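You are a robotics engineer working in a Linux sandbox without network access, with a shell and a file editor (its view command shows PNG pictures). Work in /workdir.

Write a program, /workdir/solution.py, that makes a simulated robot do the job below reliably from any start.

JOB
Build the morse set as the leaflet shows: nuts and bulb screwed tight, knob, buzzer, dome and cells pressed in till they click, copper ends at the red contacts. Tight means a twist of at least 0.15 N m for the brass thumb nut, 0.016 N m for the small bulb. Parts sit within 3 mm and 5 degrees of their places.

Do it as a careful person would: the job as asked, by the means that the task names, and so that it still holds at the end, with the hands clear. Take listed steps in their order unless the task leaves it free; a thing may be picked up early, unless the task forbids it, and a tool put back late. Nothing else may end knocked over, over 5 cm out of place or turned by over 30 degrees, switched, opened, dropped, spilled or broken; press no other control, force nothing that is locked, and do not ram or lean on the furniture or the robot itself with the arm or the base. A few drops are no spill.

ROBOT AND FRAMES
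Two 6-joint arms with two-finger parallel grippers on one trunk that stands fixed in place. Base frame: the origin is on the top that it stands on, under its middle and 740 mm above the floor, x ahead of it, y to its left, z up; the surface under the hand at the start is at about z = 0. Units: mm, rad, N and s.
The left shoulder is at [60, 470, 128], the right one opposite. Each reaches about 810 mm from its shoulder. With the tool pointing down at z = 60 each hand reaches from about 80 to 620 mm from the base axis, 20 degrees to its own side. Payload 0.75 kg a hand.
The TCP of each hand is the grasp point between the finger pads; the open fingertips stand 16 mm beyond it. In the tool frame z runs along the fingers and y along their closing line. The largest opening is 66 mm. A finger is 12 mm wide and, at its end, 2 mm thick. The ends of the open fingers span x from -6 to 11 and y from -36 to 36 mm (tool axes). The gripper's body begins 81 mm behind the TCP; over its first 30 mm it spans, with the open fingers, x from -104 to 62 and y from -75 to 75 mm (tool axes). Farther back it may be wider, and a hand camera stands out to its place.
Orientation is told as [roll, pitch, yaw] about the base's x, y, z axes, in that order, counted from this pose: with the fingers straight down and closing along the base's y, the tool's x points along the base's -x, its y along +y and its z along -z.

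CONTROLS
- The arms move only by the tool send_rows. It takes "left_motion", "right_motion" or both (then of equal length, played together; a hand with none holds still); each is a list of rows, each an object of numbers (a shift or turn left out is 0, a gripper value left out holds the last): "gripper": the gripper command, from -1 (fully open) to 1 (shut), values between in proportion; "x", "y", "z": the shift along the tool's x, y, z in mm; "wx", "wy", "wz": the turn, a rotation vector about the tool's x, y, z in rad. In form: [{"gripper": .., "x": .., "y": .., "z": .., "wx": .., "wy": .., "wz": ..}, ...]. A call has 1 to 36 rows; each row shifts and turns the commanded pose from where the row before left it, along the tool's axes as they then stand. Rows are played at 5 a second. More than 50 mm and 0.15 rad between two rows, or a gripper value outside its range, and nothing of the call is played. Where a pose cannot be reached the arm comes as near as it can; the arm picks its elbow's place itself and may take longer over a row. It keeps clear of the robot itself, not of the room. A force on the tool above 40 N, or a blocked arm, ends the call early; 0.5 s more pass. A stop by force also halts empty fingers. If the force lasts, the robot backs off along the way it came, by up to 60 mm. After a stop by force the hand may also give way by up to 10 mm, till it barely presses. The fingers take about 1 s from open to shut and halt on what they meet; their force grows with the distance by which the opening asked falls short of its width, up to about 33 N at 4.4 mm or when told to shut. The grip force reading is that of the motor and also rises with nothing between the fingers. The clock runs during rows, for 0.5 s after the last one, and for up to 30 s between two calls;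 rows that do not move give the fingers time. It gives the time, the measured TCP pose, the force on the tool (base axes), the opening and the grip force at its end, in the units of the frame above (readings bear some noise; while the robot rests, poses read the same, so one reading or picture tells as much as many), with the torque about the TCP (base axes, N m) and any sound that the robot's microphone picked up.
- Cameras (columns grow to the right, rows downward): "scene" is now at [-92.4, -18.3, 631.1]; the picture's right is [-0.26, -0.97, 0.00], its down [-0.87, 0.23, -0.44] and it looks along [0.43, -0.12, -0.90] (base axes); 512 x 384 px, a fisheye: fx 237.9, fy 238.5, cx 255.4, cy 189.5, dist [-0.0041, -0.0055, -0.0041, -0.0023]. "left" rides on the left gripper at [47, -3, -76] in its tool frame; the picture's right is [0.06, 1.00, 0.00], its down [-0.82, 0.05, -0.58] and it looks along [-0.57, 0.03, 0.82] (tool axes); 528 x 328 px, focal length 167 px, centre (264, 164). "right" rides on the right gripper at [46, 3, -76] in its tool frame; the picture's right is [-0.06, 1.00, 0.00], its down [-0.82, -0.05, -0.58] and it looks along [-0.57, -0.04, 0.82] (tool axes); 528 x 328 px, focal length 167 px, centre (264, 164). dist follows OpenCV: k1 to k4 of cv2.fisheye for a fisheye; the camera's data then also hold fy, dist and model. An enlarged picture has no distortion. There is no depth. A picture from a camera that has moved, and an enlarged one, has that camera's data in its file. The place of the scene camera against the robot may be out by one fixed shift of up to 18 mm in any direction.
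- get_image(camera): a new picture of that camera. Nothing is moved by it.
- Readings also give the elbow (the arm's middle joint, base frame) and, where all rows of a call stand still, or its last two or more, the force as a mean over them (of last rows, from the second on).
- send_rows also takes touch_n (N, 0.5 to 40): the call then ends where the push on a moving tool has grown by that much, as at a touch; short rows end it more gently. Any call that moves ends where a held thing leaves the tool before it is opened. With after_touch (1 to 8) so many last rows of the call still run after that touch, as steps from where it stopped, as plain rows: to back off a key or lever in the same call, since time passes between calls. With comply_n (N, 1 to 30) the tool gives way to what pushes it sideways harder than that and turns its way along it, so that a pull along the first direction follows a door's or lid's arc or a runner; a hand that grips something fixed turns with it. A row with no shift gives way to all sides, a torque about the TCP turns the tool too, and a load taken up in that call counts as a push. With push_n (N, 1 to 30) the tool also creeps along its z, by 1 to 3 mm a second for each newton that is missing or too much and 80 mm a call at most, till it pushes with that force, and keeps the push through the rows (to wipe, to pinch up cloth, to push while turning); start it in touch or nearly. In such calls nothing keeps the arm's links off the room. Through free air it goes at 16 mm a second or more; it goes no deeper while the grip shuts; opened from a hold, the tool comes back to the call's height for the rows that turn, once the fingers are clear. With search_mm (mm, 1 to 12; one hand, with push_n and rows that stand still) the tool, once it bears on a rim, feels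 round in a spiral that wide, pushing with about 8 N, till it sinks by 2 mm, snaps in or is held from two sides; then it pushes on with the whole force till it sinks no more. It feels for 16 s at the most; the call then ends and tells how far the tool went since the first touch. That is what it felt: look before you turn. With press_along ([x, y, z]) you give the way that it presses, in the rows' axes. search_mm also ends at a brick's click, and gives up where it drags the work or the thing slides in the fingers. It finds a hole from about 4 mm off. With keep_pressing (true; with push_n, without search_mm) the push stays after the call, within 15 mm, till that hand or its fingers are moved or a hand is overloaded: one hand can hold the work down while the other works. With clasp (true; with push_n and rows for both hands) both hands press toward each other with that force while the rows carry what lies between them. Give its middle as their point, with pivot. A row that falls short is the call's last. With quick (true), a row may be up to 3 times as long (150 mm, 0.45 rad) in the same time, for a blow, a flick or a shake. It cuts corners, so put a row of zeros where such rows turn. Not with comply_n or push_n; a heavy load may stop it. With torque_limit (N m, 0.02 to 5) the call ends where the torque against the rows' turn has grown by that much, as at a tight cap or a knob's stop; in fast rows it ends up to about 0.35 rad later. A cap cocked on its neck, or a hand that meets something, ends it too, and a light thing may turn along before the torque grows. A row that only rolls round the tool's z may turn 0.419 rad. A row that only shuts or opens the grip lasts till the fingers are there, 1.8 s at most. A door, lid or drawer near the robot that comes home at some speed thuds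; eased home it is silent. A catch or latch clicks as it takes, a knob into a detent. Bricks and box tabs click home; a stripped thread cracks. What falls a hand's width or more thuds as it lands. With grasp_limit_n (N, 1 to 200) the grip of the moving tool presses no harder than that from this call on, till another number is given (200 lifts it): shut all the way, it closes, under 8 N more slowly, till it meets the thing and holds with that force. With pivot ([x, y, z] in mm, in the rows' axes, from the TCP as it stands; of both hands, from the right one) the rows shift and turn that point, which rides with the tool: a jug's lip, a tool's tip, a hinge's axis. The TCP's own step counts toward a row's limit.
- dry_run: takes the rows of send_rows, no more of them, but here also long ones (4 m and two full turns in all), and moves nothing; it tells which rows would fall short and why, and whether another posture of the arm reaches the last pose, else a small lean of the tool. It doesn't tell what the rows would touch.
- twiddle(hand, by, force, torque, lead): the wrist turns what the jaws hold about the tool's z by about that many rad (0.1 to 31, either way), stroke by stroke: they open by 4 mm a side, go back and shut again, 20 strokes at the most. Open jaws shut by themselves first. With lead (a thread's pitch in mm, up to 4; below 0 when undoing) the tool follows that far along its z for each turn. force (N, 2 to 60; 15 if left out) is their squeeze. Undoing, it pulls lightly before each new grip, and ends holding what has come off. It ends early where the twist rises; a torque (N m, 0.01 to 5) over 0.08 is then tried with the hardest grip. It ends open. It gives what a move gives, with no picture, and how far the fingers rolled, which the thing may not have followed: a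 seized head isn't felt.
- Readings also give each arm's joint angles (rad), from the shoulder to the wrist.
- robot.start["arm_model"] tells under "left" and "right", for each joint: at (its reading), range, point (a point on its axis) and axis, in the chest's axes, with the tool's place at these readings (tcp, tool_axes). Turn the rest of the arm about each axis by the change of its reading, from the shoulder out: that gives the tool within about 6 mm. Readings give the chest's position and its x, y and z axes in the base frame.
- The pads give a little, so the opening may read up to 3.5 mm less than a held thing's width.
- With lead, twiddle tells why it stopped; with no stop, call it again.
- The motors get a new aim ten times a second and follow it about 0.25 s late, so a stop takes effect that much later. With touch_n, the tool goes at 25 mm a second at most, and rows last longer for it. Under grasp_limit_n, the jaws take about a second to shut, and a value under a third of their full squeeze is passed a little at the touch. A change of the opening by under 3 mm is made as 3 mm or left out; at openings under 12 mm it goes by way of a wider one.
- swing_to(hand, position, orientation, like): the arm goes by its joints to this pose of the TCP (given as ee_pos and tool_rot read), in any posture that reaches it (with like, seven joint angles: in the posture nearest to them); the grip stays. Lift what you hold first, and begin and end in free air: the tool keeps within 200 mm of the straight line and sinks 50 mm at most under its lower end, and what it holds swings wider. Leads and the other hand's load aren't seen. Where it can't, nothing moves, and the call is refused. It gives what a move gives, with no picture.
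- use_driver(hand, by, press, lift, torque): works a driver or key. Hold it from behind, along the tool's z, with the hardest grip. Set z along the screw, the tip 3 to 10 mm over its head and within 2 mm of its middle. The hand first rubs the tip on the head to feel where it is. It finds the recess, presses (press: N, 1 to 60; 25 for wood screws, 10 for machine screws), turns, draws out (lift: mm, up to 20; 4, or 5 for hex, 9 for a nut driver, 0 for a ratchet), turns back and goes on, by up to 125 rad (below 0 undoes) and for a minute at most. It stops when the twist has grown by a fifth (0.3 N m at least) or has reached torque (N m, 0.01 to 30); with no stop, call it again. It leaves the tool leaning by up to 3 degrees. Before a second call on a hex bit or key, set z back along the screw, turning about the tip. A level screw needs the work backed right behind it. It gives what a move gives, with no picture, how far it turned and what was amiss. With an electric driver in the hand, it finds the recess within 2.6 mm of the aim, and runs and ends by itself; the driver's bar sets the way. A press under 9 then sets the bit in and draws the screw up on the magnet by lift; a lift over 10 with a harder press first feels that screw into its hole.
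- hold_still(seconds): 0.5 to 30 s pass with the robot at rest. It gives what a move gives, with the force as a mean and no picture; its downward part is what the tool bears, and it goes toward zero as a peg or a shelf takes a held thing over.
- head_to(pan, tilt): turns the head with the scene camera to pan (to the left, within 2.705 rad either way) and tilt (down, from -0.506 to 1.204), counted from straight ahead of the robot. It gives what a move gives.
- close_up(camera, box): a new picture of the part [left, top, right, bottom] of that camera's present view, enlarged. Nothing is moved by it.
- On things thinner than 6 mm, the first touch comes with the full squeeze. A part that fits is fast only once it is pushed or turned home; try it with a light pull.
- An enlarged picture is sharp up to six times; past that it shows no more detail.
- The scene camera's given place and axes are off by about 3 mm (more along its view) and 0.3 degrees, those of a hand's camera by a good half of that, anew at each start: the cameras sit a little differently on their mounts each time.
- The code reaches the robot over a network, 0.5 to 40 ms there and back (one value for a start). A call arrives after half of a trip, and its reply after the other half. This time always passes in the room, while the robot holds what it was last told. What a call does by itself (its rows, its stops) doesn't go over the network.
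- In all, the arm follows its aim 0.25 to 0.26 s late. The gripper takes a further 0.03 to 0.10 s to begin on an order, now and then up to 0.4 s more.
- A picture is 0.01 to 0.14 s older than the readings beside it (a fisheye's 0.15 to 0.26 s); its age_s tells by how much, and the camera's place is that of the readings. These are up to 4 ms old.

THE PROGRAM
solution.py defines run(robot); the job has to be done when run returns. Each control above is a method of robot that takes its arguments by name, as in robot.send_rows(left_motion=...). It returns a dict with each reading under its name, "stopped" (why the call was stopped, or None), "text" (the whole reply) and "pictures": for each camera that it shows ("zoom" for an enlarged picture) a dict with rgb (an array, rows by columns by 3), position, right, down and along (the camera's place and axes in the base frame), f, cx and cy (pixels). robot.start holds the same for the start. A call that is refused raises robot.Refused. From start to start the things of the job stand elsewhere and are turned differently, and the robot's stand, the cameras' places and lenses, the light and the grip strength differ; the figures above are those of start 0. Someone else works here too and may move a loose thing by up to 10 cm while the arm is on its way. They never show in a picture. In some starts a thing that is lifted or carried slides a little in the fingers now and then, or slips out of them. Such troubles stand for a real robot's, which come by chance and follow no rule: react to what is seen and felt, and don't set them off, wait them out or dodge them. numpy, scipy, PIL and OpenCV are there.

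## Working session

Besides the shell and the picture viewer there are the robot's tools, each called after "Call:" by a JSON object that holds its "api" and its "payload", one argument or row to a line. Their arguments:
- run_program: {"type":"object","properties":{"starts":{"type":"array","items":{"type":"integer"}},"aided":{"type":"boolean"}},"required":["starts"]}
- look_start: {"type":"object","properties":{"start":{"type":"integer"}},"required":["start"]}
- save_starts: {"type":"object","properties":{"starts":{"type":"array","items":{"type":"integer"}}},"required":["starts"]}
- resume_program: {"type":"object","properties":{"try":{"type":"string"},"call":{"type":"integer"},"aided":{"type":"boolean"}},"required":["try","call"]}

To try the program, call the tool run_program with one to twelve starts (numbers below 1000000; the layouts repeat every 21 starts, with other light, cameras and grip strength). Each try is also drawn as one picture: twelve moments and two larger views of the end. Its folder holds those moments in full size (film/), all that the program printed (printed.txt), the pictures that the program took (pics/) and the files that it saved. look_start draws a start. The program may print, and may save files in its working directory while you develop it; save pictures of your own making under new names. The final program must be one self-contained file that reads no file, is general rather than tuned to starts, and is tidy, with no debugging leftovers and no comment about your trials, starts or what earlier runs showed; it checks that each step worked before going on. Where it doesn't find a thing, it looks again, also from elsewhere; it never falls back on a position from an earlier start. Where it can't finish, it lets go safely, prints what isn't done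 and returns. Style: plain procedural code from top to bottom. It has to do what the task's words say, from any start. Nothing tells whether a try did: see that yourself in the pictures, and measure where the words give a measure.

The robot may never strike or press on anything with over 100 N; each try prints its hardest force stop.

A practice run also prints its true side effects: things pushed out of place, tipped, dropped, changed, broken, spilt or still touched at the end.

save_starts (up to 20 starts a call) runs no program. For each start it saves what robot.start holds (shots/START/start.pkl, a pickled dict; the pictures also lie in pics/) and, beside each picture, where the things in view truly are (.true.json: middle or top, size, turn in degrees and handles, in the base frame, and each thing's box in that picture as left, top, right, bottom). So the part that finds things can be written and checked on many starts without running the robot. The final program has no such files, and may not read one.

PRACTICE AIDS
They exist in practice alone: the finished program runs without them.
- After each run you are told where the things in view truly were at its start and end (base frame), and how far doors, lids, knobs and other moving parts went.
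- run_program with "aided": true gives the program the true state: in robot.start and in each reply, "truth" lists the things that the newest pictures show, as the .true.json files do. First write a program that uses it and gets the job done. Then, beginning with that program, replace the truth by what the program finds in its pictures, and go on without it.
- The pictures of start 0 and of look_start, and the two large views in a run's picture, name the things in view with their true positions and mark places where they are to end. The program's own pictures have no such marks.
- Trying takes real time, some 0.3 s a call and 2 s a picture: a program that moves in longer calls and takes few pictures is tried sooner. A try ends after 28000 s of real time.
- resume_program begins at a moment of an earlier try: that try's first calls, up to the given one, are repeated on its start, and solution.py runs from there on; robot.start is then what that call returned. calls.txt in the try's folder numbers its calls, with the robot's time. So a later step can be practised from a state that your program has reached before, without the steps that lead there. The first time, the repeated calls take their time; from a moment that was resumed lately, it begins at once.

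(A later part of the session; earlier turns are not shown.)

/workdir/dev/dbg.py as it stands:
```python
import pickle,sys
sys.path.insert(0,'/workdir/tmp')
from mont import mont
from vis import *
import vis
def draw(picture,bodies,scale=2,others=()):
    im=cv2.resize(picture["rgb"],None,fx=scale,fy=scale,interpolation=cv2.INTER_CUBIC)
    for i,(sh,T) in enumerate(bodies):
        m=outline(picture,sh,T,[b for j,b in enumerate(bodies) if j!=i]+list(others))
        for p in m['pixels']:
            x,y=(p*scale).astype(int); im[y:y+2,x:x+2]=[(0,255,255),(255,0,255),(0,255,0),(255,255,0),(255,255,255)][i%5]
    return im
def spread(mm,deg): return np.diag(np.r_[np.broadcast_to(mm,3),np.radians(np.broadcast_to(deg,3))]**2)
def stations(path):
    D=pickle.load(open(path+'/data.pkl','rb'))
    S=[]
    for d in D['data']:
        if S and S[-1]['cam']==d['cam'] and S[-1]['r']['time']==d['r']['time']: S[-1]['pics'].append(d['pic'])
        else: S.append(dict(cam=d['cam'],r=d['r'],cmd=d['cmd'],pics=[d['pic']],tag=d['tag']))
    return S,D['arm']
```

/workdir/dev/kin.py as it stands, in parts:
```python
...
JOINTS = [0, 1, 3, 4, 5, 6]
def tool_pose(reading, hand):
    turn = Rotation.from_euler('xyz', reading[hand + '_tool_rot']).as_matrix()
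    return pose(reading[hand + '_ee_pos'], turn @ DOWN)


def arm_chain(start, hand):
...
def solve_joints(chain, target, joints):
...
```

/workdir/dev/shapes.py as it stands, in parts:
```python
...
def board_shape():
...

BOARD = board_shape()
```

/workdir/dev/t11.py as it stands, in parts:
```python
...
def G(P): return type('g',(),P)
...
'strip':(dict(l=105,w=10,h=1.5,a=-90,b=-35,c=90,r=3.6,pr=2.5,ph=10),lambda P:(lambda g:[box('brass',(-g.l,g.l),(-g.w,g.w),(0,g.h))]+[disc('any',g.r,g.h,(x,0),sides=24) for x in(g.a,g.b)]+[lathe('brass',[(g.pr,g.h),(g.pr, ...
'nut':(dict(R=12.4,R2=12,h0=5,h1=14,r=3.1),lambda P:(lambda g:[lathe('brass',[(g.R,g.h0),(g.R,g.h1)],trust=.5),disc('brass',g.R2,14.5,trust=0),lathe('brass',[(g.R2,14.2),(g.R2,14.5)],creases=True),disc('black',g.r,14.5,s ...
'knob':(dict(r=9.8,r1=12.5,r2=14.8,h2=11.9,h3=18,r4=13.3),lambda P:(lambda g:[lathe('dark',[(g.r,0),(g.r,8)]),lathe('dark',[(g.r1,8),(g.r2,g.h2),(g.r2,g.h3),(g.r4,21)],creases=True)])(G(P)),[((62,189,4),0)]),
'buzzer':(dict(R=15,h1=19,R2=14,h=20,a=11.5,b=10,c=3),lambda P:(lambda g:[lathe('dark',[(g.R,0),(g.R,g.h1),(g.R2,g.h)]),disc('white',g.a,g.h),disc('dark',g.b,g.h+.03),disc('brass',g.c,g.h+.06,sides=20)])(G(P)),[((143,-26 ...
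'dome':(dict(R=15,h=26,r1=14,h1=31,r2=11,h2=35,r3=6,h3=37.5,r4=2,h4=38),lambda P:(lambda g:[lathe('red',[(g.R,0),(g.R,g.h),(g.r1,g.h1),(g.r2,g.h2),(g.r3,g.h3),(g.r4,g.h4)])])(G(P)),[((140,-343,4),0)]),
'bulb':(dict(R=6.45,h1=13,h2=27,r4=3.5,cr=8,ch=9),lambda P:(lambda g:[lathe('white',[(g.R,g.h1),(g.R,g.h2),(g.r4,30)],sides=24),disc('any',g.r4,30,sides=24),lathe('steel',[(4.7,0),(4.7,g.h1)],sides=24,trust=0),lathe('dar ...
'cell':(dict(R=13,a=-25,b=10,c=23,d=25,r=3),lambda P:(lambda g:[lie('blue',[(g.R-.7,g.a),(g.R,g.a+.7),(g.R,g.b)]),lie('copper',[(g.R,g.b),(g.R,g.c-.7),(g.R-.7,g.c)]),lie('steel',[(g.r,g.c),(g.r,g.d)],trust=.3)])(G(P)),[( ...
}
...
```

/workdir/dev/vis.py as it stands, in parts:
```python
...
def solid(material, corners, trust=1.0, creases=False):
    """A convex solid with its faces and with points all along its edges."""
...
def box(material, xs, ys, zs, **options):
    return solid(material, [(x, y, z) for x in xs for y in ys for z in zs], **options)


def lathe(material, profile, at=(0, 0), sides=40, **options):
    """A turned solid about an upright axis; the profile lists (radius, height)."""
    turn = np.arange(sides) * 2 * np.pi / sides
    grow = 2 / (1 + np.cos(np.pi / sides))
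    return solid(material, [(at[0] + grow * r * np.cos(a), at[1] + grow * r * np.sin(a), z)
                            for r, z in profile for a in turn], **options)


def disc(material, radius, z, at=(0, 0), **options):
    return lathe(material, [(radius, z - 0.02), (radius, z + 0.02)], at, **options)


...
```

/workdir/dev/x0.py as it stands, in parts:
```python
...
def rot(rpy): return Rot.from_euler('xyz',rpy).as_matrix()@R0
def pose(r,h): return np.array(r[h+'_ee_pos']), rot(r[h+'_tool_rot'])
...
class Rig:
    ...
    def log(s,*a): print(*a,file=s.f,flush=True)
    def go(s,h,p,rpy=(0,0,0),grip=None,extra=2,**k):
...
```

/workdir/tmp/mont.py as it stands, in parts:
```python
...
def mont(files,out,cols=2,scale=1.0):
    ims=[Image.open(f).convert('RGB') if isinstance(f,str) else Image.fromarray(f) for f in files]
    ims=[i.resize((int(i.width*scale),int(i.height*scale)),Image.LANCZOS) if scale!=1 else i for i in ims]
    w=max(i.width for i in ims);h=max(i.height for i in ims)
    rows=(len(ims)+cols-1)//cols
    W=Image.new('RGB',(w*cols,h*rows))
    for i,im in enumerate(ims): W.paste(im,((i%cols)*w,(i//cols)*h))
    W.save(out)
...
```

View /workdir/start0/pics/000_scene.png

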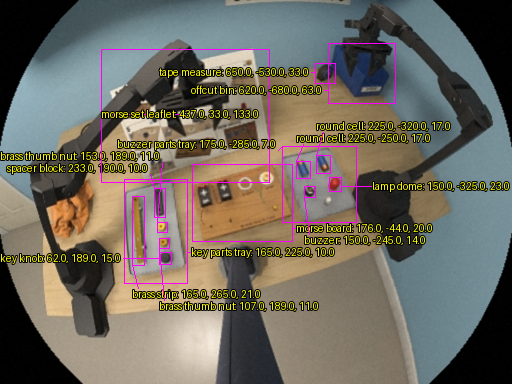

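```bash
cd /workdir; cat dev/ba2.py dev/t10.py; cat tmp/mont.py tmp/show.py; ls runs/009_start1 runs/009_start1/pics | head -100; python -c "
import json;d=json.load(open('shots/1/pics/000_scene.true.json'));print(json.dumps(d)[:3500])"
```

```text
from dbg import *
def dpoints(make,P,free,B):
    dP=[np.zeros((len(s['points']),3,len(free))) for s in B]
    for ki,k in enumerate(free):
        Q=dict(P);Q[k]+=1e-4;b=make(Q)
        for si,s in enumerate(B):
            c=b[si]['corners']-s['corners']
            if np.abs(c).max()>0 and s['trust']>0:
                if 'ends' not in s:
                    d=s['corners'][None]-s['points'][:,None]
                    t=(d*s['tangents'][:,None]).sum(-1); on=np.linalg.norm(d-t[...,None]*s['tangents'][:,None],axis=-1)<1e-6
                    i1=np.where(on&(t>0),t,1e9).argmin(1); i0=np.where(on&(t<0),-t,1e9).argmin(1)
                    r=np.arange(len(t)); s['ends']=(i0,i1,(-t[r,i0]/(t[r,i1]-t[r,i0]))[:,None])
                i0,i1,w=s['ends']; dP[si][:,:,ki]=(c[i0]*(1-w)+c[i1]*w)/1e-4
    return dP
def bundle2(P,poses,views,free,reaches,posesig,sig=3.0):
    """poses: list of T. views: dict(make, pics, pre (cam<-frame), id, others): T_cam = pre@poses[id]"""
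    P=dict(P);P00=dict(P);poses0=list(poses);poses=list(poses)
    n=len(free);N=n+6*len(poses)
    for reach in reaches:
        rows=[];cache={}
        for v in views:
            if id(v['make']) not in cache:
                B=v['make'](P); cache[id(v['make'])]=(B,dpoints(v['make'],P,free,B))
            B,dP=cache[id(v['make'])]; T=v['pre']@poses[v['id']]
            for p in v['pics']:
                m=outline(p,B,T,v.get('others',()))
                if not len(m['points']): continue
                sc=p['f']/m['depth']; px=max(1.5,reach*np.median(sc))
                sh,cl=find_edges(p,m,px); J6=edge_slopes(p,m,T)
                J=np.zeros((len(sh),N)); J[:,n+6*v['id']:n+6*v['id']+6]=J6
                J[:,:n]=np.einsum('ni,nik->nk',J6[:,:3],np.array([dP[a][b] for a,b in zip(m['solid'],m['index'])]))
                rows.append((J,sh,cl*m['trust'],np.hypot(.45,.08*sc),np.full(len(sh),px)))
        J,sh,w0,nz,wd=map(np.concatenate,zip(*rows))
        pr=np.r_[np.full(n,1/sig**2),np.tile(1/np.array(posesig)**2,len(poses))]
        off=np.r_[[P[k]-P00[k] for k in free],np.ravel([gap(a,b) for a,b in zip(poses0,poses)])]
        x=np.zeros(N)
        for so in (1,.7,.5,.35,.25,.2):
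            w=w0/(1+((sh-J@x)/np.maximum(nz,so*wd))**2)**2/nz**2
            H=J.T@(w[:,None]*J)+np.diag(pr); x=np.linalg.solve(H,J.T@(w*sh)-pr*off)
        for k,d in zip(free,x): P[k]+=d
        poses=[nudged(T,x[n+6*i:n+6*i+6]) for i,T in enumerate(poses)]
    print('inl',np.mean(np.abs(sh-J@x)<2*nz).round(3),'med',np.median(np.abs(sh-J@x)).round(3))
    sd=np.sqrt(np.diag(np.linalg.inv(H)))[:n]
    print(' '.join(f'{k}={P[k]:.2f}'+(f'({s:.1f})' if s>.15 else '') for k,s in zip(free,sd)))
    return P,poses
from dbg import *
from kin import *
from shapes import *
from scipy.optimize import least_squares
np.set_printoptions(suppress=True,linewidth=200)
st=pickle.load(open('/workdir/shots/1/start.pkl','rb'))
S=stations('/workdir/runs/006_start1')[0]+stations('/workdir/runs/009_start1')[0]
F=stations('/workdir/runs/007_start1')[0]
TB0=pose((183,-18,0),(0,0,-np.pi/2))
out={}
for h in ('left','right'):
    ch=arm_chain(st,h); M0=inverse(ch['tool'])@camera_pose(st['pictures'][h])
    fs=[]
    for s in [s for s in F if s['cam']==h][:5]:
        T,sh,info=fit_shape(s['pics'],finger_shape(s['r'][h+'_width']),inverse(M0),spread(3,.15))
        print(h,s['r'][h+'_width'],round(sh,2),(gap(inverse(M0),T)*[1,1,1,57,57,57]).round(2)); fs.append(T)
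    Mf=inverse(fs[0]); V=[]
    for s in S:
        if s['cam']!=h or abs(s['r'][h+'_ee_pos'][1])>150: continue
        oth=[(finger_shape(66),fs[0])]; p=s['pics'][0]; G=inverse(camera_pose(p))@TB0
        best=max((slide_shape(p,BOARD,pose(rotation=G[:3,2]*a)@G,24,oth) for a in (-.09,-.045,0,.045,.09)),key=lambda b:b[1])
        T,sh,_=fit_shape(s['pics'][:1],BOARD,G,spread(20,8),oth,start=best[0],reaches=(6,5,4,3,2))
        T,sh,info=fit_shape(s['pics'],BOARD,G,spread(20,8),oth,start=T,reaches=(4,3,2,1,1))
        q=solve_joints(ch,camera_pose(p)@inverse(M0),np.take(s['r'][h+'_joint angles'],JOINTS))
        qc=solve_joints(ch,pose(*s['cmd'][h]),q)
        V.append((q,T,sh,qc))
    print([round(v[2],2) for v in V])
    def res(x,pr=True,flex=0):
        TB=pose((183+x[12],-18+x[13],x[15]),(0,0,-np.pi/2+x[14]))
        r=[gap(nudged(forward(ch,q+x[:6]+flex*x[16:22]*(q-qc))[0],x[6:12])@Mf,TB@inverse(T))*[1,1,1,100,100,100] for q,T,_,qc in V]
        return np.r_[np.ravel(r)/.2,x/np.r_[[.05]*6,[2]*3,[.004]*3,.4,.4,.006,.1,[1]*6]] if pr else np.array(r)
    for flex in (1,0):
        f=least_squares(res,np.zeros(22),kwargs=dict(flex=flex))
        print(np.degrees(f.x[:6]).round(2),f.x[6:9].round(2),np.degrees(f.x[9:12]).round(2),f.x[12:].round(3),'rms',res(f.x,False,flex).std(0).round(2))
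    out[h]=(ch,M0,Mf,f.x)
pickle.dump(out,open('/workdir/tmp/cal1.pkl','wb'))
import sys
from PIL import Image
def mont(files,out,cols=2,scale=1.0):
    ims=[Image.open(f).convert('RGB') if isinstance(f,str) else Image.fromarray(f) for f in files]
    ims=[i.resize((int(i.width*scale),int(i.height*scale)),Image.LANCZOS) if scale!=1 else i for i in ims]
    w=max(i.width for i in ims);h=max(i.height for i in ims)
    rows=(len(ims)+cols-1)//cols
    W=Image.new('RGB',(w*cols,h*rows))
    for i,im in enumerate(ims): W.paste(im,((i%cols)*w,(i//cols)*h))
    W.save(out)
if __name__=='__main__':
    mont(sys.argv[3:],'/workdir/tmp/a.png',int(sys.argv[1]),float(sys.argv[2]))
import sys,pickle
sys.path.insert(0,'/workdir/tmp')
from mont import mont
D=pickle.load(open(sys.argv[1]+'/data.pkl','rb'))['data']
mont([D[int(i)]['pic']['rgb'] for i in sys.argv[4:]],'/workdir/tmp/a.png',int(sys.argv[2]),float(sys.argv[3]))
runs/009_start1:
calls.txt
data.pkl
film
film.png
log.txt
pics
printed.txt
solution.py

runs/009_start1/pics:
000_left.json
000_left.png
000_right.json
000_right.png
000_scene.json
000_scene.png
030_left.json
030_left.png
031_zoom.json
031_zoom.png
033_left.json
033_left.png
034_zoom.json
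034_zoom.png
036_left.json
036_left.png
037_zoom.json
037_zoom.png
040_left.json
040_left.png
041_zoom.json
041_zoom.png
043_left.json
043_left.png
044_zoom.json
044_zoom.png
046_left.json
046_left.png
047_zoom.json
047_zoom.png
052_left.json
052_left.png
053_zoom.json
053_zoom.png
057_left.json
057_left.png
058_zoom.json
058_zoom.png
061_left.json
061_left.png
062_zoom.json
062_zoom.png
066_left.json
066_left.png
067_zoom.json
067_zoom.png
070_left.json
070_left.png
071_zoom.json
071_zoom.png
075_left.json
075_left.png
076_zoom.json
076_zoom.png
079_left.json
079_left.png
080_zoom.json
080_zoom.png
084_left.json
084_left.png
085_zoom.json
085_zoom.png
088_left.json
088_left.png
089_zoom.json
089_zoom.png
096_right.json
096_right.png
097_zoom.json
097_zoom.png
099_right.json
099_right.png
100_zoom.json
100_zoom.png
102_right.json
102_right.png
103_zoom.json
103_zoom.png
106_right.json
106_right.png
107_zoom.json
107_zoom.png
109_right.json
109_right.png
110_zoom.json
110_zoom.png
112_right.json
112_right.png
113_zoom.json
{"time_s": 0.0, "things": [{"name": "morse board", "centre": [183.0, -18.0, 20.0], "size": [250.0, 170.0, 39.0], "yaw": -90.0, "tilt": 0, "foot_top_z": [0.0, 39.0], "box": [259, 146, 359, 234]}, {"name": "spacer block", "centre": [233.0, 190.0, 10.0], "size": [85.0, 22.0, 12.0], "yaw": 0.0, "tilt": 0, "foot_top_z": [4.0, 16.0], "box": [242, 133, 262, 160]}, {"name": "brass strip", "centre": [165.0, 265.0, 21.0], "size": [210.0, 20.0, 10.0], "yaw": 0.0, "tilt": 0, "foot_top_z": [16.0, 26.0], "box": [199, 126, 239, 186]}, {"name": "brass thumb nut", "centre": [153.0, 189.0, 11.0], "size": [25.0, 25.0, 14.0], "yaw": 90.0, "tilt": 0, "foot_top_z": [4.0, 19.0], "box": [236, 163, 245, 172]}, {"name": "brass thumb nut", "centre": [107.0, 189.0, 11.0], "size":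 [25.0, 25.0, 14.0], "yaw": 90.0, "tilt": 0, "foot_top_z": [4.0, 19.0], "box": [229, 176, 238, 186]}, {"name": "round cell", "centre": [218.0, -271.0, 17.0], "size": [26.0, 50.0, 26.0], "yaw": -92.0, "tilt": 0, "foot_top_z": [4.0, 30.0], "box": [385, 201, 397, 220]}, {"name": "round cell", "centre": [215.0, -341.0, 17.0], "size": [26.0, 50.0, 26.0], "yaw": 88.0, "tilt": 0, "foot_top_z": [4.0, 30.0], "box": [404, 211, 415, 229]}, {"name": "key knob", "centre": [62.0, 189.0, 15.0], "size": [30.0, 30.0, 21.0], "yaw": 90.0, "tilt": 0, "foot_top_z": [4.0, 25.0], "box": [220, 188, 232, 200]}, {"name": "buzzer", "centre": [143.0, -263.0, 14.0], "size": [30.0, 30.0, 20.0], "yaw": 88.0, "tilt": 0, "foot_top_z": [4.0, 24.0], "box": [378, 227, 390, 239]}, {"name": "lamp dome", "centre": [140.0, -343.0, 23.0], "size": [30.0, 30.0, 38.0], "yaw": 88.0, "tilt": 0, "foot_top_z": [4.0, 42.0], "box": [398, 237, 413, 250]}, {"name": "orange t-shirt", "centre": [289.0, 547.0, 31.0], "corners": [[196.0, 498.0, 1.0], [387.0, 470.0, 18.0], [378.0, 568.0, 74.0], [218.0, 651.0, 2.0]], "top_z": 101.0, "own_corners": [[321.0, 558.0, 9.0], [295.0, 565.0, 1.0], [231.0, 633.0, 1.0], [316.0, 447.0, 2.0]], "lies_open": 0.21, "neck": [245.0, 530.0, 2.0], "box": [137, 69, 203, 128]}, {"name": "buzzer parts tray", "centre": [167.0, -304.0, 7.0], "size": [170.0, 220.0, 13.0], "yaw": -92.0, "tilt": 0, "foot_top_z": [0.0, 13.0], "box": [358, 188, 424, 282]}, {"name": "magnifying glass", "centre": [630.0, 560.0, 9.0], "size": [190.0, 83.0, 18.0], "yaw": -65.0, "tilt": 0, "foot_top_z": [0.0, 18.0], "handles": [[610.0, 603.0, 9.0]], "box": [192, 41, 236, 57]}, {"name": "tape measure", "centre": [650.0, -530.0, 33.0], "size": [72.0, 32.0, 67.0], "yaw": -70.0, "tilt": 1, "foot_top_z": [0.0, 67.0], "box": [445, 128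, 465, 148]}, {"name": "key parts tray", "centre": [165.0, 225.0, 10.0], "size": [170.0, 270.0, 19.0], "yaw": -90.0, "tilt": 0, "foot_top_z": [0.0, 19.0], "box": [186, 119, 275, 212]}, {"name": "morse set leaflet", "centre": [415.0, -15.0, 133.0], "size": [420.0, 193.0, 265.0], "yaw": -89.0, "tilt": 0, "foot_top_z": [0.0, 265.0], "box": [262, 33, 438, 179]}]}
```

```bash
cd /workdir; python - <<'E'
import sys;sys.path.insert(0,'dev')
from dbg import *
S,_=stations('runs/009_start1')
for i,s in enumerate(S): print(i,s['cam'],s['tag'],s['r'][s['cam']+'_ee_pos'] if s['cam']!='scene' else '',s['r'].get(s['cam']+'_tool_rot'),[round(p['f']) for p in s['pics']])
mont([S[i]['pics'][-1]['rgb'] for i in range(0,len(S),2)][:12],'tmp/a.png',3)
E
```

```text
0 left  [202.8, 34.1, 85.3] [-0.009, 0.021, -2.594] [167, 440]
1 left  [202.4, 33.8, 85.2] [0.005, 0.023, -1.801] [167, 440]
2 left  [202.5, 32.6, 85.6] [0.021, 0.007, -0.9] [167, 440]
3 left  [201.7, 32.5, 84.8] [0.021, -0.012, 0.0] [167, 440]
4 left  [201.1, 32.2, 83.9] [0.005, -0.021, 0.796] [167, 440]
5 left  [201.1, 32.3, 83.9] [-0.007, -0.021, 1.497] [167, 440]
6 left  [54.0, 233.6, 93.2] [0.02, -0.573, -1.246] [167, 581]
7 left  [31.6, 214.3, 92.4] [0.021, -0.527, -0.548] [167, 581]
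8 left  [111.6, 216.7, 94.4] [0.014, -0.307, -1.574] [167, 581]
9 left  [134.3, 223.4, 93.1] [0.015, -0.525, -0.944] [167, 581]
10 left  [229.2, 222.2, 96.3] [0.014, -0.412, -1.344] [167, 581]
11 left  [209.8, 197.9, 96.0] [0.012, -0.329, -0.043] [167, 581]
12 left  [225.0, 293.3, 97.0] [0.01, -0.522, -0.747] [167, 581]
13 left  [98.0, 273.8, 103.3] [0.019, -0.127, -0.246] [167, 581]
14 left  [102.7, 273.2, 104.2] [0.019, -0.113, -1.14] [167, 581]
15 right  [202.6, -74.5, 87.0] [0.005, -0.014, -1.498] [167, 440]
16 right  [202.2, -73.1, 85.6] [-0.003, -0.017, -0.808] [167, 440]
17 right  [201.4, -72.6, 86.5] [-0.014, -0.007, -0.005] [167, 440]
18 right  [201.7, -72.7, 86.6] [-0.018, 0.005, 0.895] [167, 440]
19 right  [201.3, -72.1, 86.7] [-0.005, 0.014, 1.796] [167, 440]
20 right  [202.3, -71.1, 86.4] [0.002, 0.014, 2.597] [167, 440]
21 right  [76.2, -306.6, 105.8] [-0.002, -0.333, -0.004] [167, 581]
22 right  [90.3, -313.7, 105.8] [-0.017, -0.229, 0.763] [167, 581]
23 right  [108.0, -342.6, 103.0] [-0.006, -0.487, -0.138] [167, 581]
24 right  [115.0, -282.1, 99.6] [-0.007, -0.484, 0.457] [167, 581]
25 right  [180.4, -284.5, 97.8] [-0.016, -0.525, 0.168] [167, 581]
26 right  [185.5, -335.9, 98.6] [-0.014, -0.438, -0.326] [167, 581]
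27 right  [208.5, -294.9, 102.1] [-0.014, -0.316, 1.064] [167, 581]
```

View /workdir/tmp/a.png

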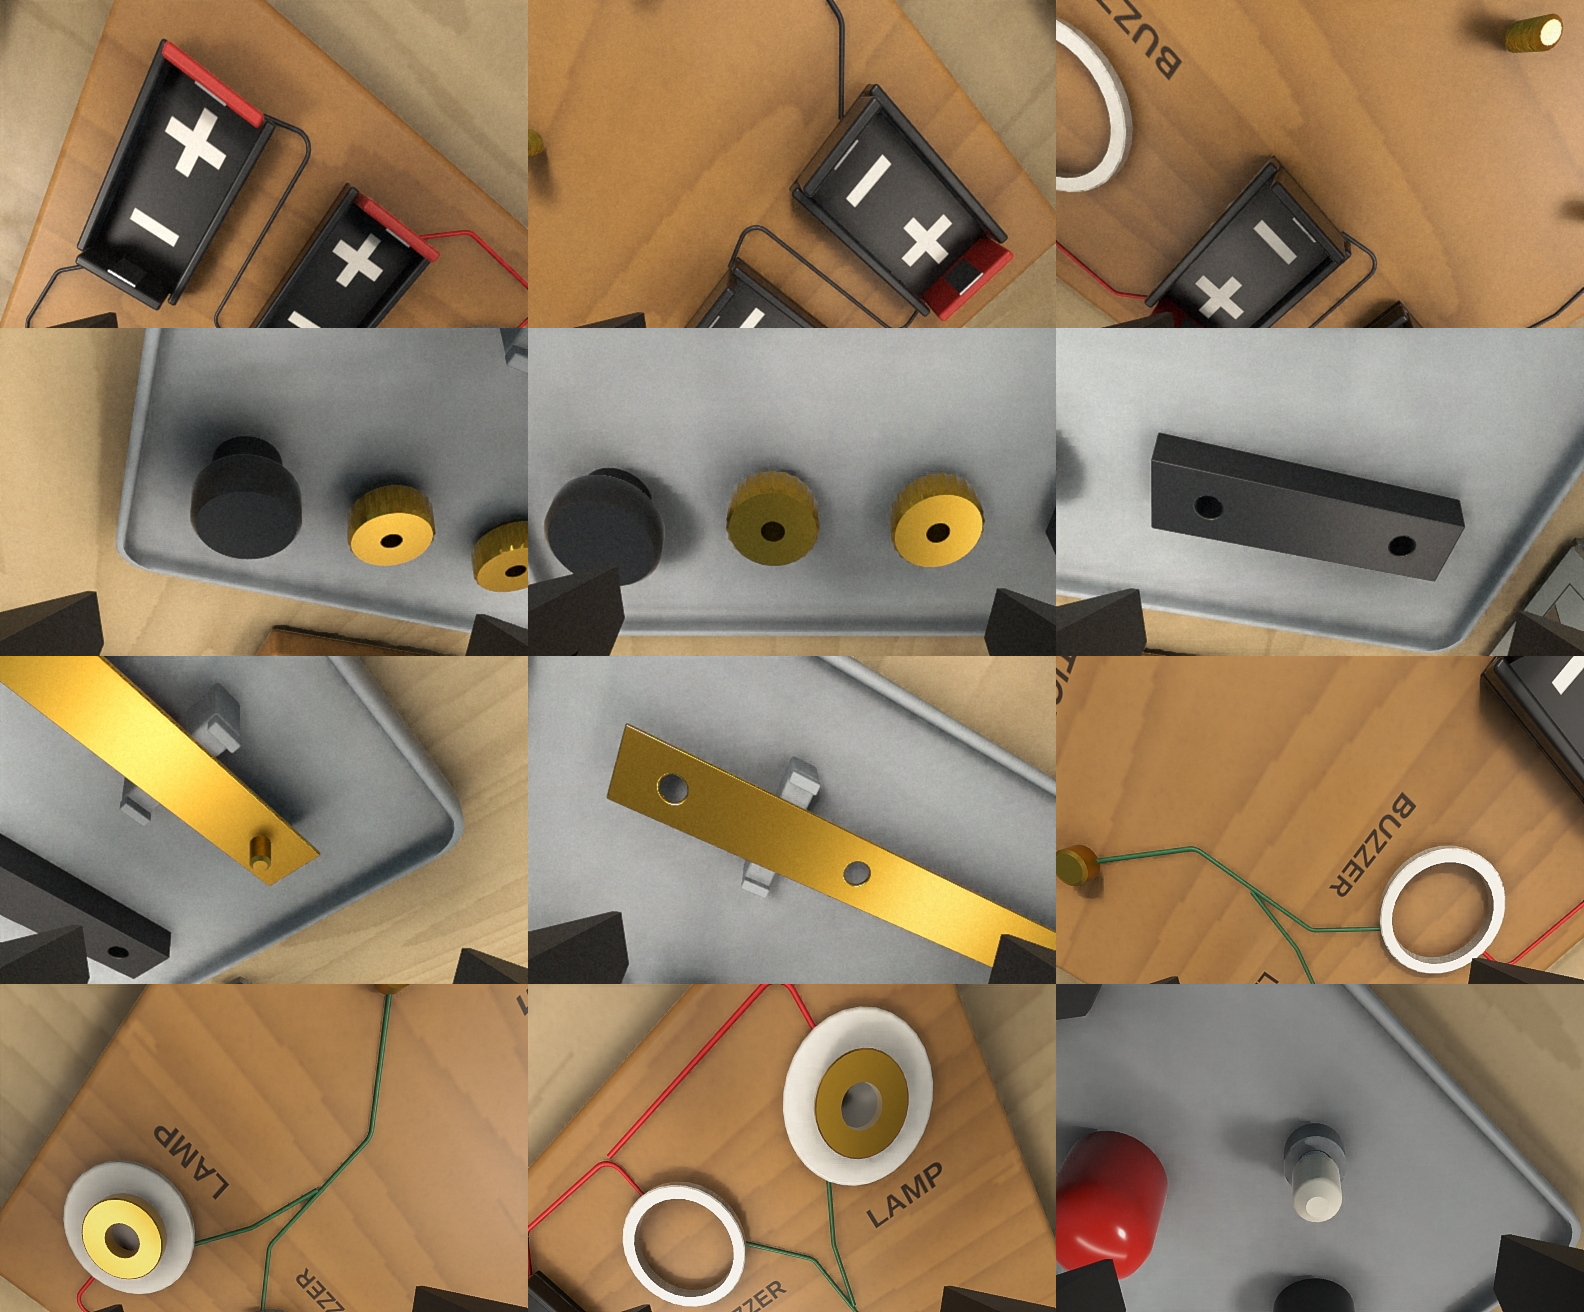

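```bash
cd /workdir/dev; python - <<'E'
import re
s=open('t11.py').read()
a=s.index("'nut':(dict"); b=s.index("'buzzer':(dict")
s=s[:a]+"""'nut':(dict(R=12.4,R2=12,h0=5,h1=14.5,r=3.1),lambda P:(lambda g:[lathe('brass',[(g.R,g.h0),(g.R,g.h1)],creases=True),disc('black',g.r,14.5,sides=24)])(G(P)),[((153,189,4),0),((107,189,4),0)]),
'knob':(dict(r=9.8,r1=12.5,h1=8,r2=14.8,h2=11.9,h3=18,r4=13.3,h4=21.5),lambda P:(lambda g:[lathe('dark',[(g.r,0),(g.r,8)]),lathe('dark',[(g.r1,g.h1),(g.r2,g.h2),(g.r2,g.h3),(g.r4,g.h4)])])(G(P)),[((62,189,4),0)]),
"""+s[b:]
a=s.index("'bulb':(dict"); b=s.index("'cell':(dict")
s=s[:a]+"""'bulb':(dict(R=6.45,h1=14,h2=26,r4=3.5,cr=8,ch=8,r3=5.5,h3=28.7),lambda P:(lambda g:[lathe('white',[(g.R,g.h1),(g.R,g.h2),(g.r3,g.h3),(g.r4,30)],sides=24),lathe('steel',[(4.7,0),(4.7,g.h1)],sides=24,trust=0),lathe('steel',[(g.cr,0),(g.cr,g.ch)])])(G(P)),[((97,-301,4),0)]),
"""+s[b:]
open('t11.py','w').write(s)
E
python t11.py nut knob bulb
```

```text
== nut 14
inl 0.789 med 0.402
R=12.14 R2=12.00(2.0) h0=4.40 h1=14.43 r=2.91
[-0.35 -0.18  0.08] [0.22 0.76 0.49]
== knob 5
inl 0.907 med 0.251
r=9.85 r1=12.60(1.0) h1=8.15(1.6) r2=14.79 h2=11.88 h3=20.07 r4=13.57 h4=22.03
[-0.95 -0.08  0.06] [0.23 0.87 1.25]
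== bulb 7
inl 0.843 med 0.206
R=6.61 h1=14.08(0.2) h2=24.82(0.5) r4=3.50(2.0) cr=8.78 ch=5.60(0.4) r3=6.41 h3=27.00(0.2)
[0.42 1.83 0.17] [0.03 0.8  0.36]
```

View /workdir/tmp/a.png

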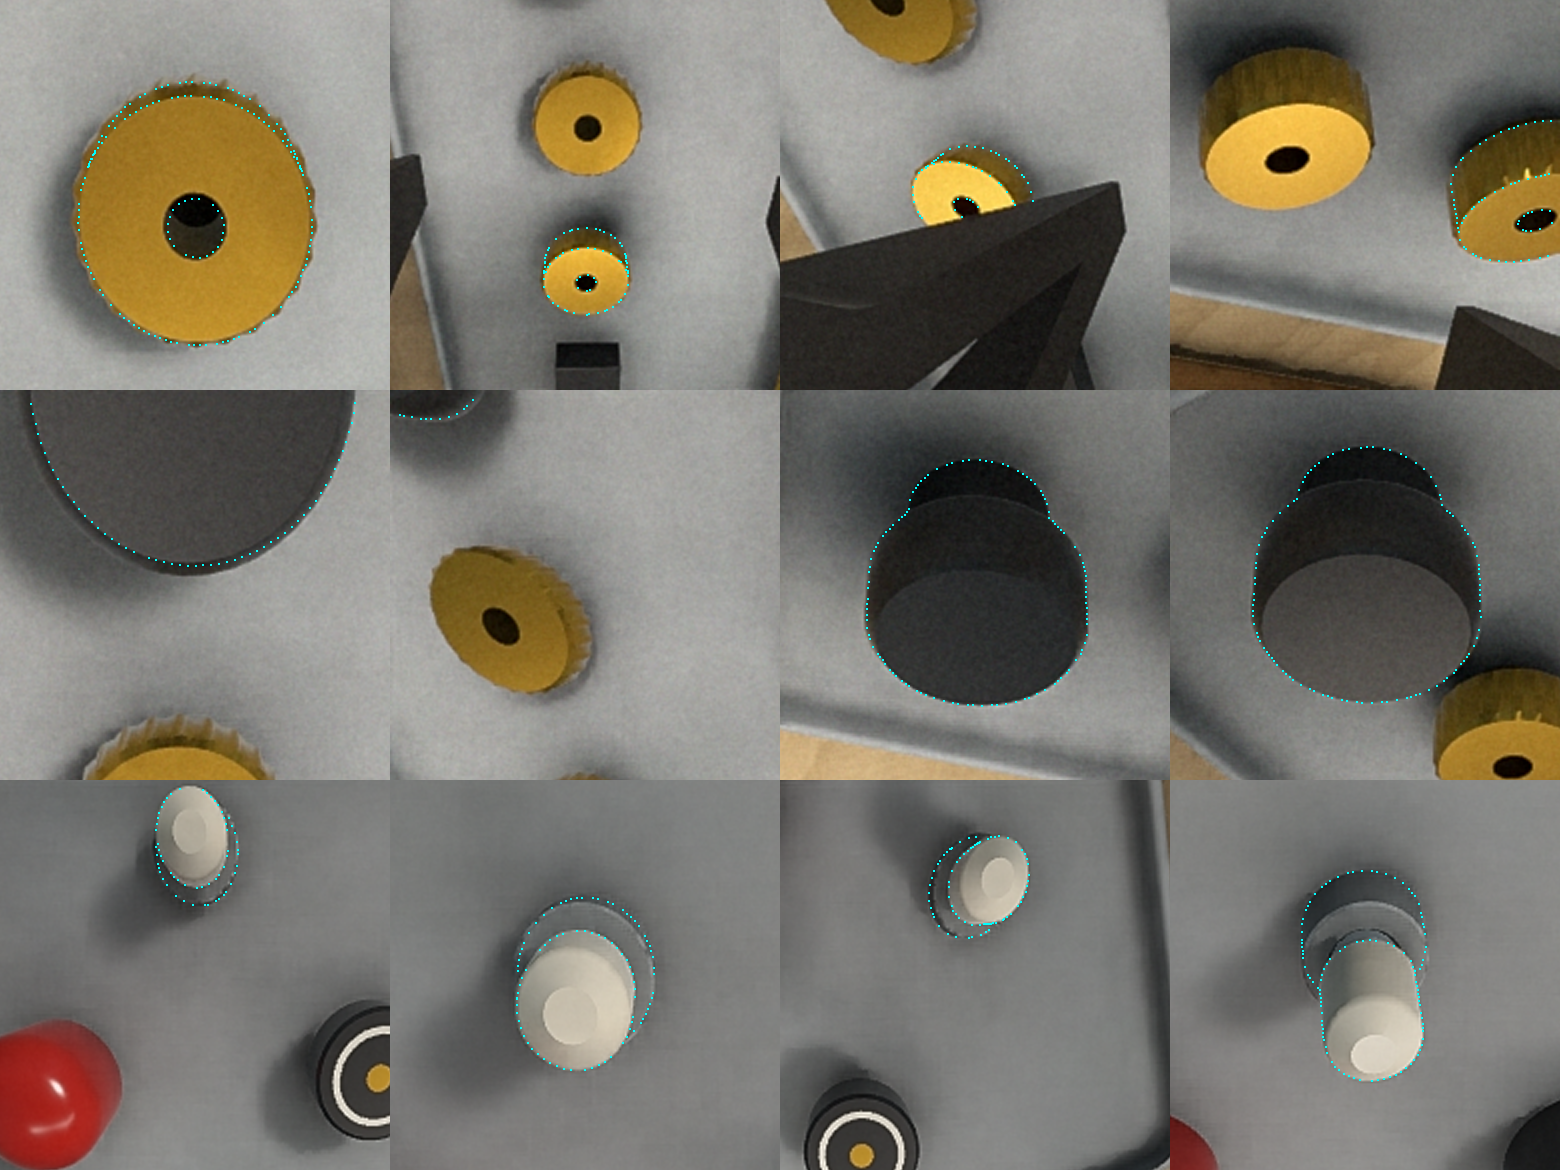

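```bash
cd /workdir/dev; python - <<'E'
s=open('shapes.py').read()
s=s.replace("BOARD = board_shape()\n","""def lying(material, profile, **options):
    \"\"\"A turned solid about the x axis; the profile lists (radius, x).\"\"\"
    return solid(material, [(x, r * np.cos(a), r * np.sin(a)) for r, x in profile for a in np.arange(40) * np.pi / 20],
                 **options)


BOARD = board_shape()
SHAPES = {
    'spacer': [box('dark', (-42.35, 42.35), (-10.95, 10.95), (0, 11.9), creases=True)]
              + [disc('black', 3.65, 11.9, (x, 0), sides=24) for x in (-27.5, 27.5)],
    'strip': [box('brass', (-105, 105), (-9.95, 9.95), (0, 1)),
              lathe('brass', [(2.7, 1), (2.7, 9.4), (2.1, 10)], (90, 0), 20, creases=True)]
             + [disc('any', 3.68, 1, (x, 0), sides=24) for x in (-90, -35)],
    'nut': [lathe('brass', [(12.1, 4.5), (12.05, 14.5)], creases=True), disc('black', 2.95, 14.5, sides=24)],
    'knob': [lathe('dark', [(9.85, 0), (9.85, 8)]), lathe('dark', [(12.6, 8), (14.85, 11.8), (14.85, 19.6), (13.5, 21.4)])],
    'buzzer': [lathe('dark', [(14.92, 0), (14.92, 18.5), (13.75, 19.6)]), disc('white', 11.03, 19.6),
               disc('dark', 9.4, 19.63), disc('brass', 3.2, 19.66, sides=20)],
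    'bulb': [lathe('white', [(6.5, 14), (6.5, 26.3), (5.9, 27.5), (3, 30)], sides=24),
             lathe('steel', [(4.7, 0), (4.7, 14)], sides=24, trust=0)],
    'dome': [lathe('red', [(14.66, 0), (14.66, 28.3), (13.6, 32.3), (10.9, 35.2), (6, 37.5), (2, 38)])],
    'cell': [lying('blue', [(12.2, -25), (12.88, -24.3), (12.88, 10.1)]),
             lying('copper', [(12.88, 10.1), (12.88, 21.75), (12.2, 22.45)]),
             lying('steel', [(3.3, 22.45), (3.3, 24.6)], trust=0.3)]}
""")
open('shapes.py','w').write(s)
E
cat > /workdir/solution.py <<'E'
import sys; sys.path.insert(0,'/workdir/dev')
from x0 import *
import kin
from kin import JOINTS
def run(robot):
    g=Rig(robot); h='left'
    ch=kin.arm_chain(robot.start,h)
    def q(r): return kin.solve_joints(ch,kin.tool_pose(r,h),np.take(r[h+'_joint angles'],JOINTS))
    def show(tag,r,aim=None):
        g.log(tag,r.get('time'),r[h+'_ee_pos'],r[h+'_tool_rot'],r[h+'_wrist_force'],r['stopped'], '' if aim is None else np.round(1000*(q(r)-kin.solve_joints(ch,aim,q(r)))))
    g.go(h,(200,60,160),(0,0,-.5),grip=1)
    r=robot.get_image(camera=h); g.log({k:v for k,v in r.items() if k!='pictures'})
    r=robot.dry_run(left_motion=[{'z':10}]); g.log({k:v for k,v in r.items() if k!='pictures'})
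    r=robot.dry_run(left_motion=[{'y':-600}]); g.log({k:v for k,v in r.items() if k!='pictures'})
    r=robot.swing_to(hand=h,position=[200,60,140],orientation=[0,0,-.5]); g.log({k:v for k,v in r.items() if k!='pictures'})
    A=lambda p,y: kin.pose(p,rot((0,0,y)))
    show('swing',r,A((200,60,140),-.5))
    r=robot.send_rows(left_motion=[{'x':0}]); show('zero',r,A((200,60,140),-.5))
    r=robot.swing_to(hand=h,position=[200,60,140],orientation=[0,0,-.5]); show('swing same',r,A((200,60,140),-.5))
    r=robot.swing_to(hand=h,position=[160,10,80],orientation=[0,0,-.5]); show('swing2',r,A((160,10,80),-.5))
    r=robot.send_rows(left_motion=[{'z':5}]*4); show('down20',r,A((160,10,60),-.5))
    r=robot.send_rows(left_motion=[{'z':-5}]*4); show('up20',r,A((160,10,80),-.5))
    for tn in (2,5,10):
        r=robot.send_rows(left_motion=[{'z':2}]*30,touch_n=tn); show('touch',r); g.log(r['text'])
        r=robot.send_rows(left_motion=[{'z':0}]*2); show('zero',r)
        r=robot.send_rows(left_motion=[{'z':-5}]*6); show('up30',r)
        r=robot.swing_to(hand=h,position=[160,10,80],orientation=[0,0,-.5]); show('swing',r,A((160,10,80),-.5))
    r=robot.send_rows(left_motion=[{'z':5}]*7); show('down35',r,A((160,10,45),-.5))
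    r=robot.send_rows(left_motion=[{'z':0}]*20,push_n=10); show('push',r); g.log(r['text'])
    r=robot.send_rows(left_motion=[{'z':0}]*2); show('zero',r)
    r=robot.send_rows(left_motion=[{'z':-5}]*6); show('up30',r)
    r=robot.swing_to(hand=h,position=[160,10,80],orientation=[0,0,-.5]); show('swing',r,A((160,10,80),-.5))
    r=robot.send_rows(left_motion=[{'z':5}]*7); show('down35',r,A((160,10,45),-.5))
    for i in range(14):
        r=robot.send_rows(left_motion=[{'z':1.5}]*2+[{'z':0}]*2); show('step',r,A((160,10,42-3*i),-.5))
        if r['stopped']: break
    r=robot.send_rows(left_motion=[{'z':-10}]*8); show('up',r)
E
```

```text
(no output)
```

Call:
{"api": "run_program", "payload": {
  "starts": [1]
}}

```text
start 1: the program ran to its end; ended at 54 s after 39 calls; force stops 1, the hardest at 46 N; side effects: none; picture: runs/010_start1/film.png
truly, at the start (base frame, mm): morse board middle [183.0, -18.0, 20.0], turned -90.0 degrees; spacer block middle [233.0, 190.0, 10.0], turned 0.0 degrees; brass strip middle [165.0, 265.0, 21.0], turned 0.0 degrees; brass thumb nut middle [153.0, 189.0, 11.0], turned 90.0 degrees; brass thumb nut middle [107.0, 189.0, 11.0], turned 90.0 degrees; round cell middle [218.0, -271.0, 17.0], turned -92.0 degrees; round cell middle [215.0, -341.0, 17.0], turned 88.0 degrees; key knob middle [62.0, 189.0, 15.0], turned 90.0 degrees; buzzer middle [143.0, -263.0, 14.0], turned 88.0 degrees; lamp dome middle [140.0, -343.0, 23.0], turned 88.0 degrees; orange t-shirt middle [289.0, 547.0, 31.0], its own corners (two of the hem, then the upper outer ends) [[321.0, 558.0, 9.0], [295.0, 565.0, 1.0], [231.0, 633.0, 1.0], [316.0, 447.0, 2.0]], the middle of its top edge [245.0, 530.0, 2.0], 21% lying open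; buzzer parts tray middle [167.0, -304.0, 7.0], turned -92.0 degrees; magnifying glass middle [630.0, 560.0, 9.0], turned -65.0 degrees; tape measure middle [650.0, -530.0, 33.0], turned -70.0 degrees; key parts tray middle [165.0, 225.0, 10.0], turned -90.0 degrees; morse set leaflet middle [415.0, -15.0, 133.0], turned -89.0 degrees
truly, at the end (base frame, mm): morse board middle [183.0, -18.0, 20.0], turned -90.0 degrees; spacer block middle [233.0, 190.0, 10.0], turned 0.0 degrees; brass strip middle [165.0, 265.0, 21.0], turned 0.0 degrees; brass thumb nut middle [153.0, 189.0, 11.0], turned 90.0 degrees; brass thumb nut middle [107.0, 189.0, 11.0], turned 90.0 degrees; round cell middle [218.0, -271.0, 17.0], turned -92.0 degrees; round cell middle [215.0, -341.0, 17.0], turned 88.0 degrees; key knob middle [62.0, 189.0, 15.0], turned 90.0 degrees; buzzer middle [143.0, -263.0, 14.0], turned 88.0 degrees; lamp dome middle [140.0, -343.0, 23.0], turned 88.0 degrees; key parts tray middle [165.0, 225.0, 10.0], turned -90.0 degrees; morse set leaflet middle [415.0, -15.0, 133.0], turned -89.0 degrees; buzzer parts tray middle [167.0, -304.0, 7.0], turned -92.0 degrees; tape measure middle [650.0, -530.0, 33.0], turned -70.0 degrees; offcut bin middle [620.0, -680.0, 63.0], turned -90.0 degrees
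```

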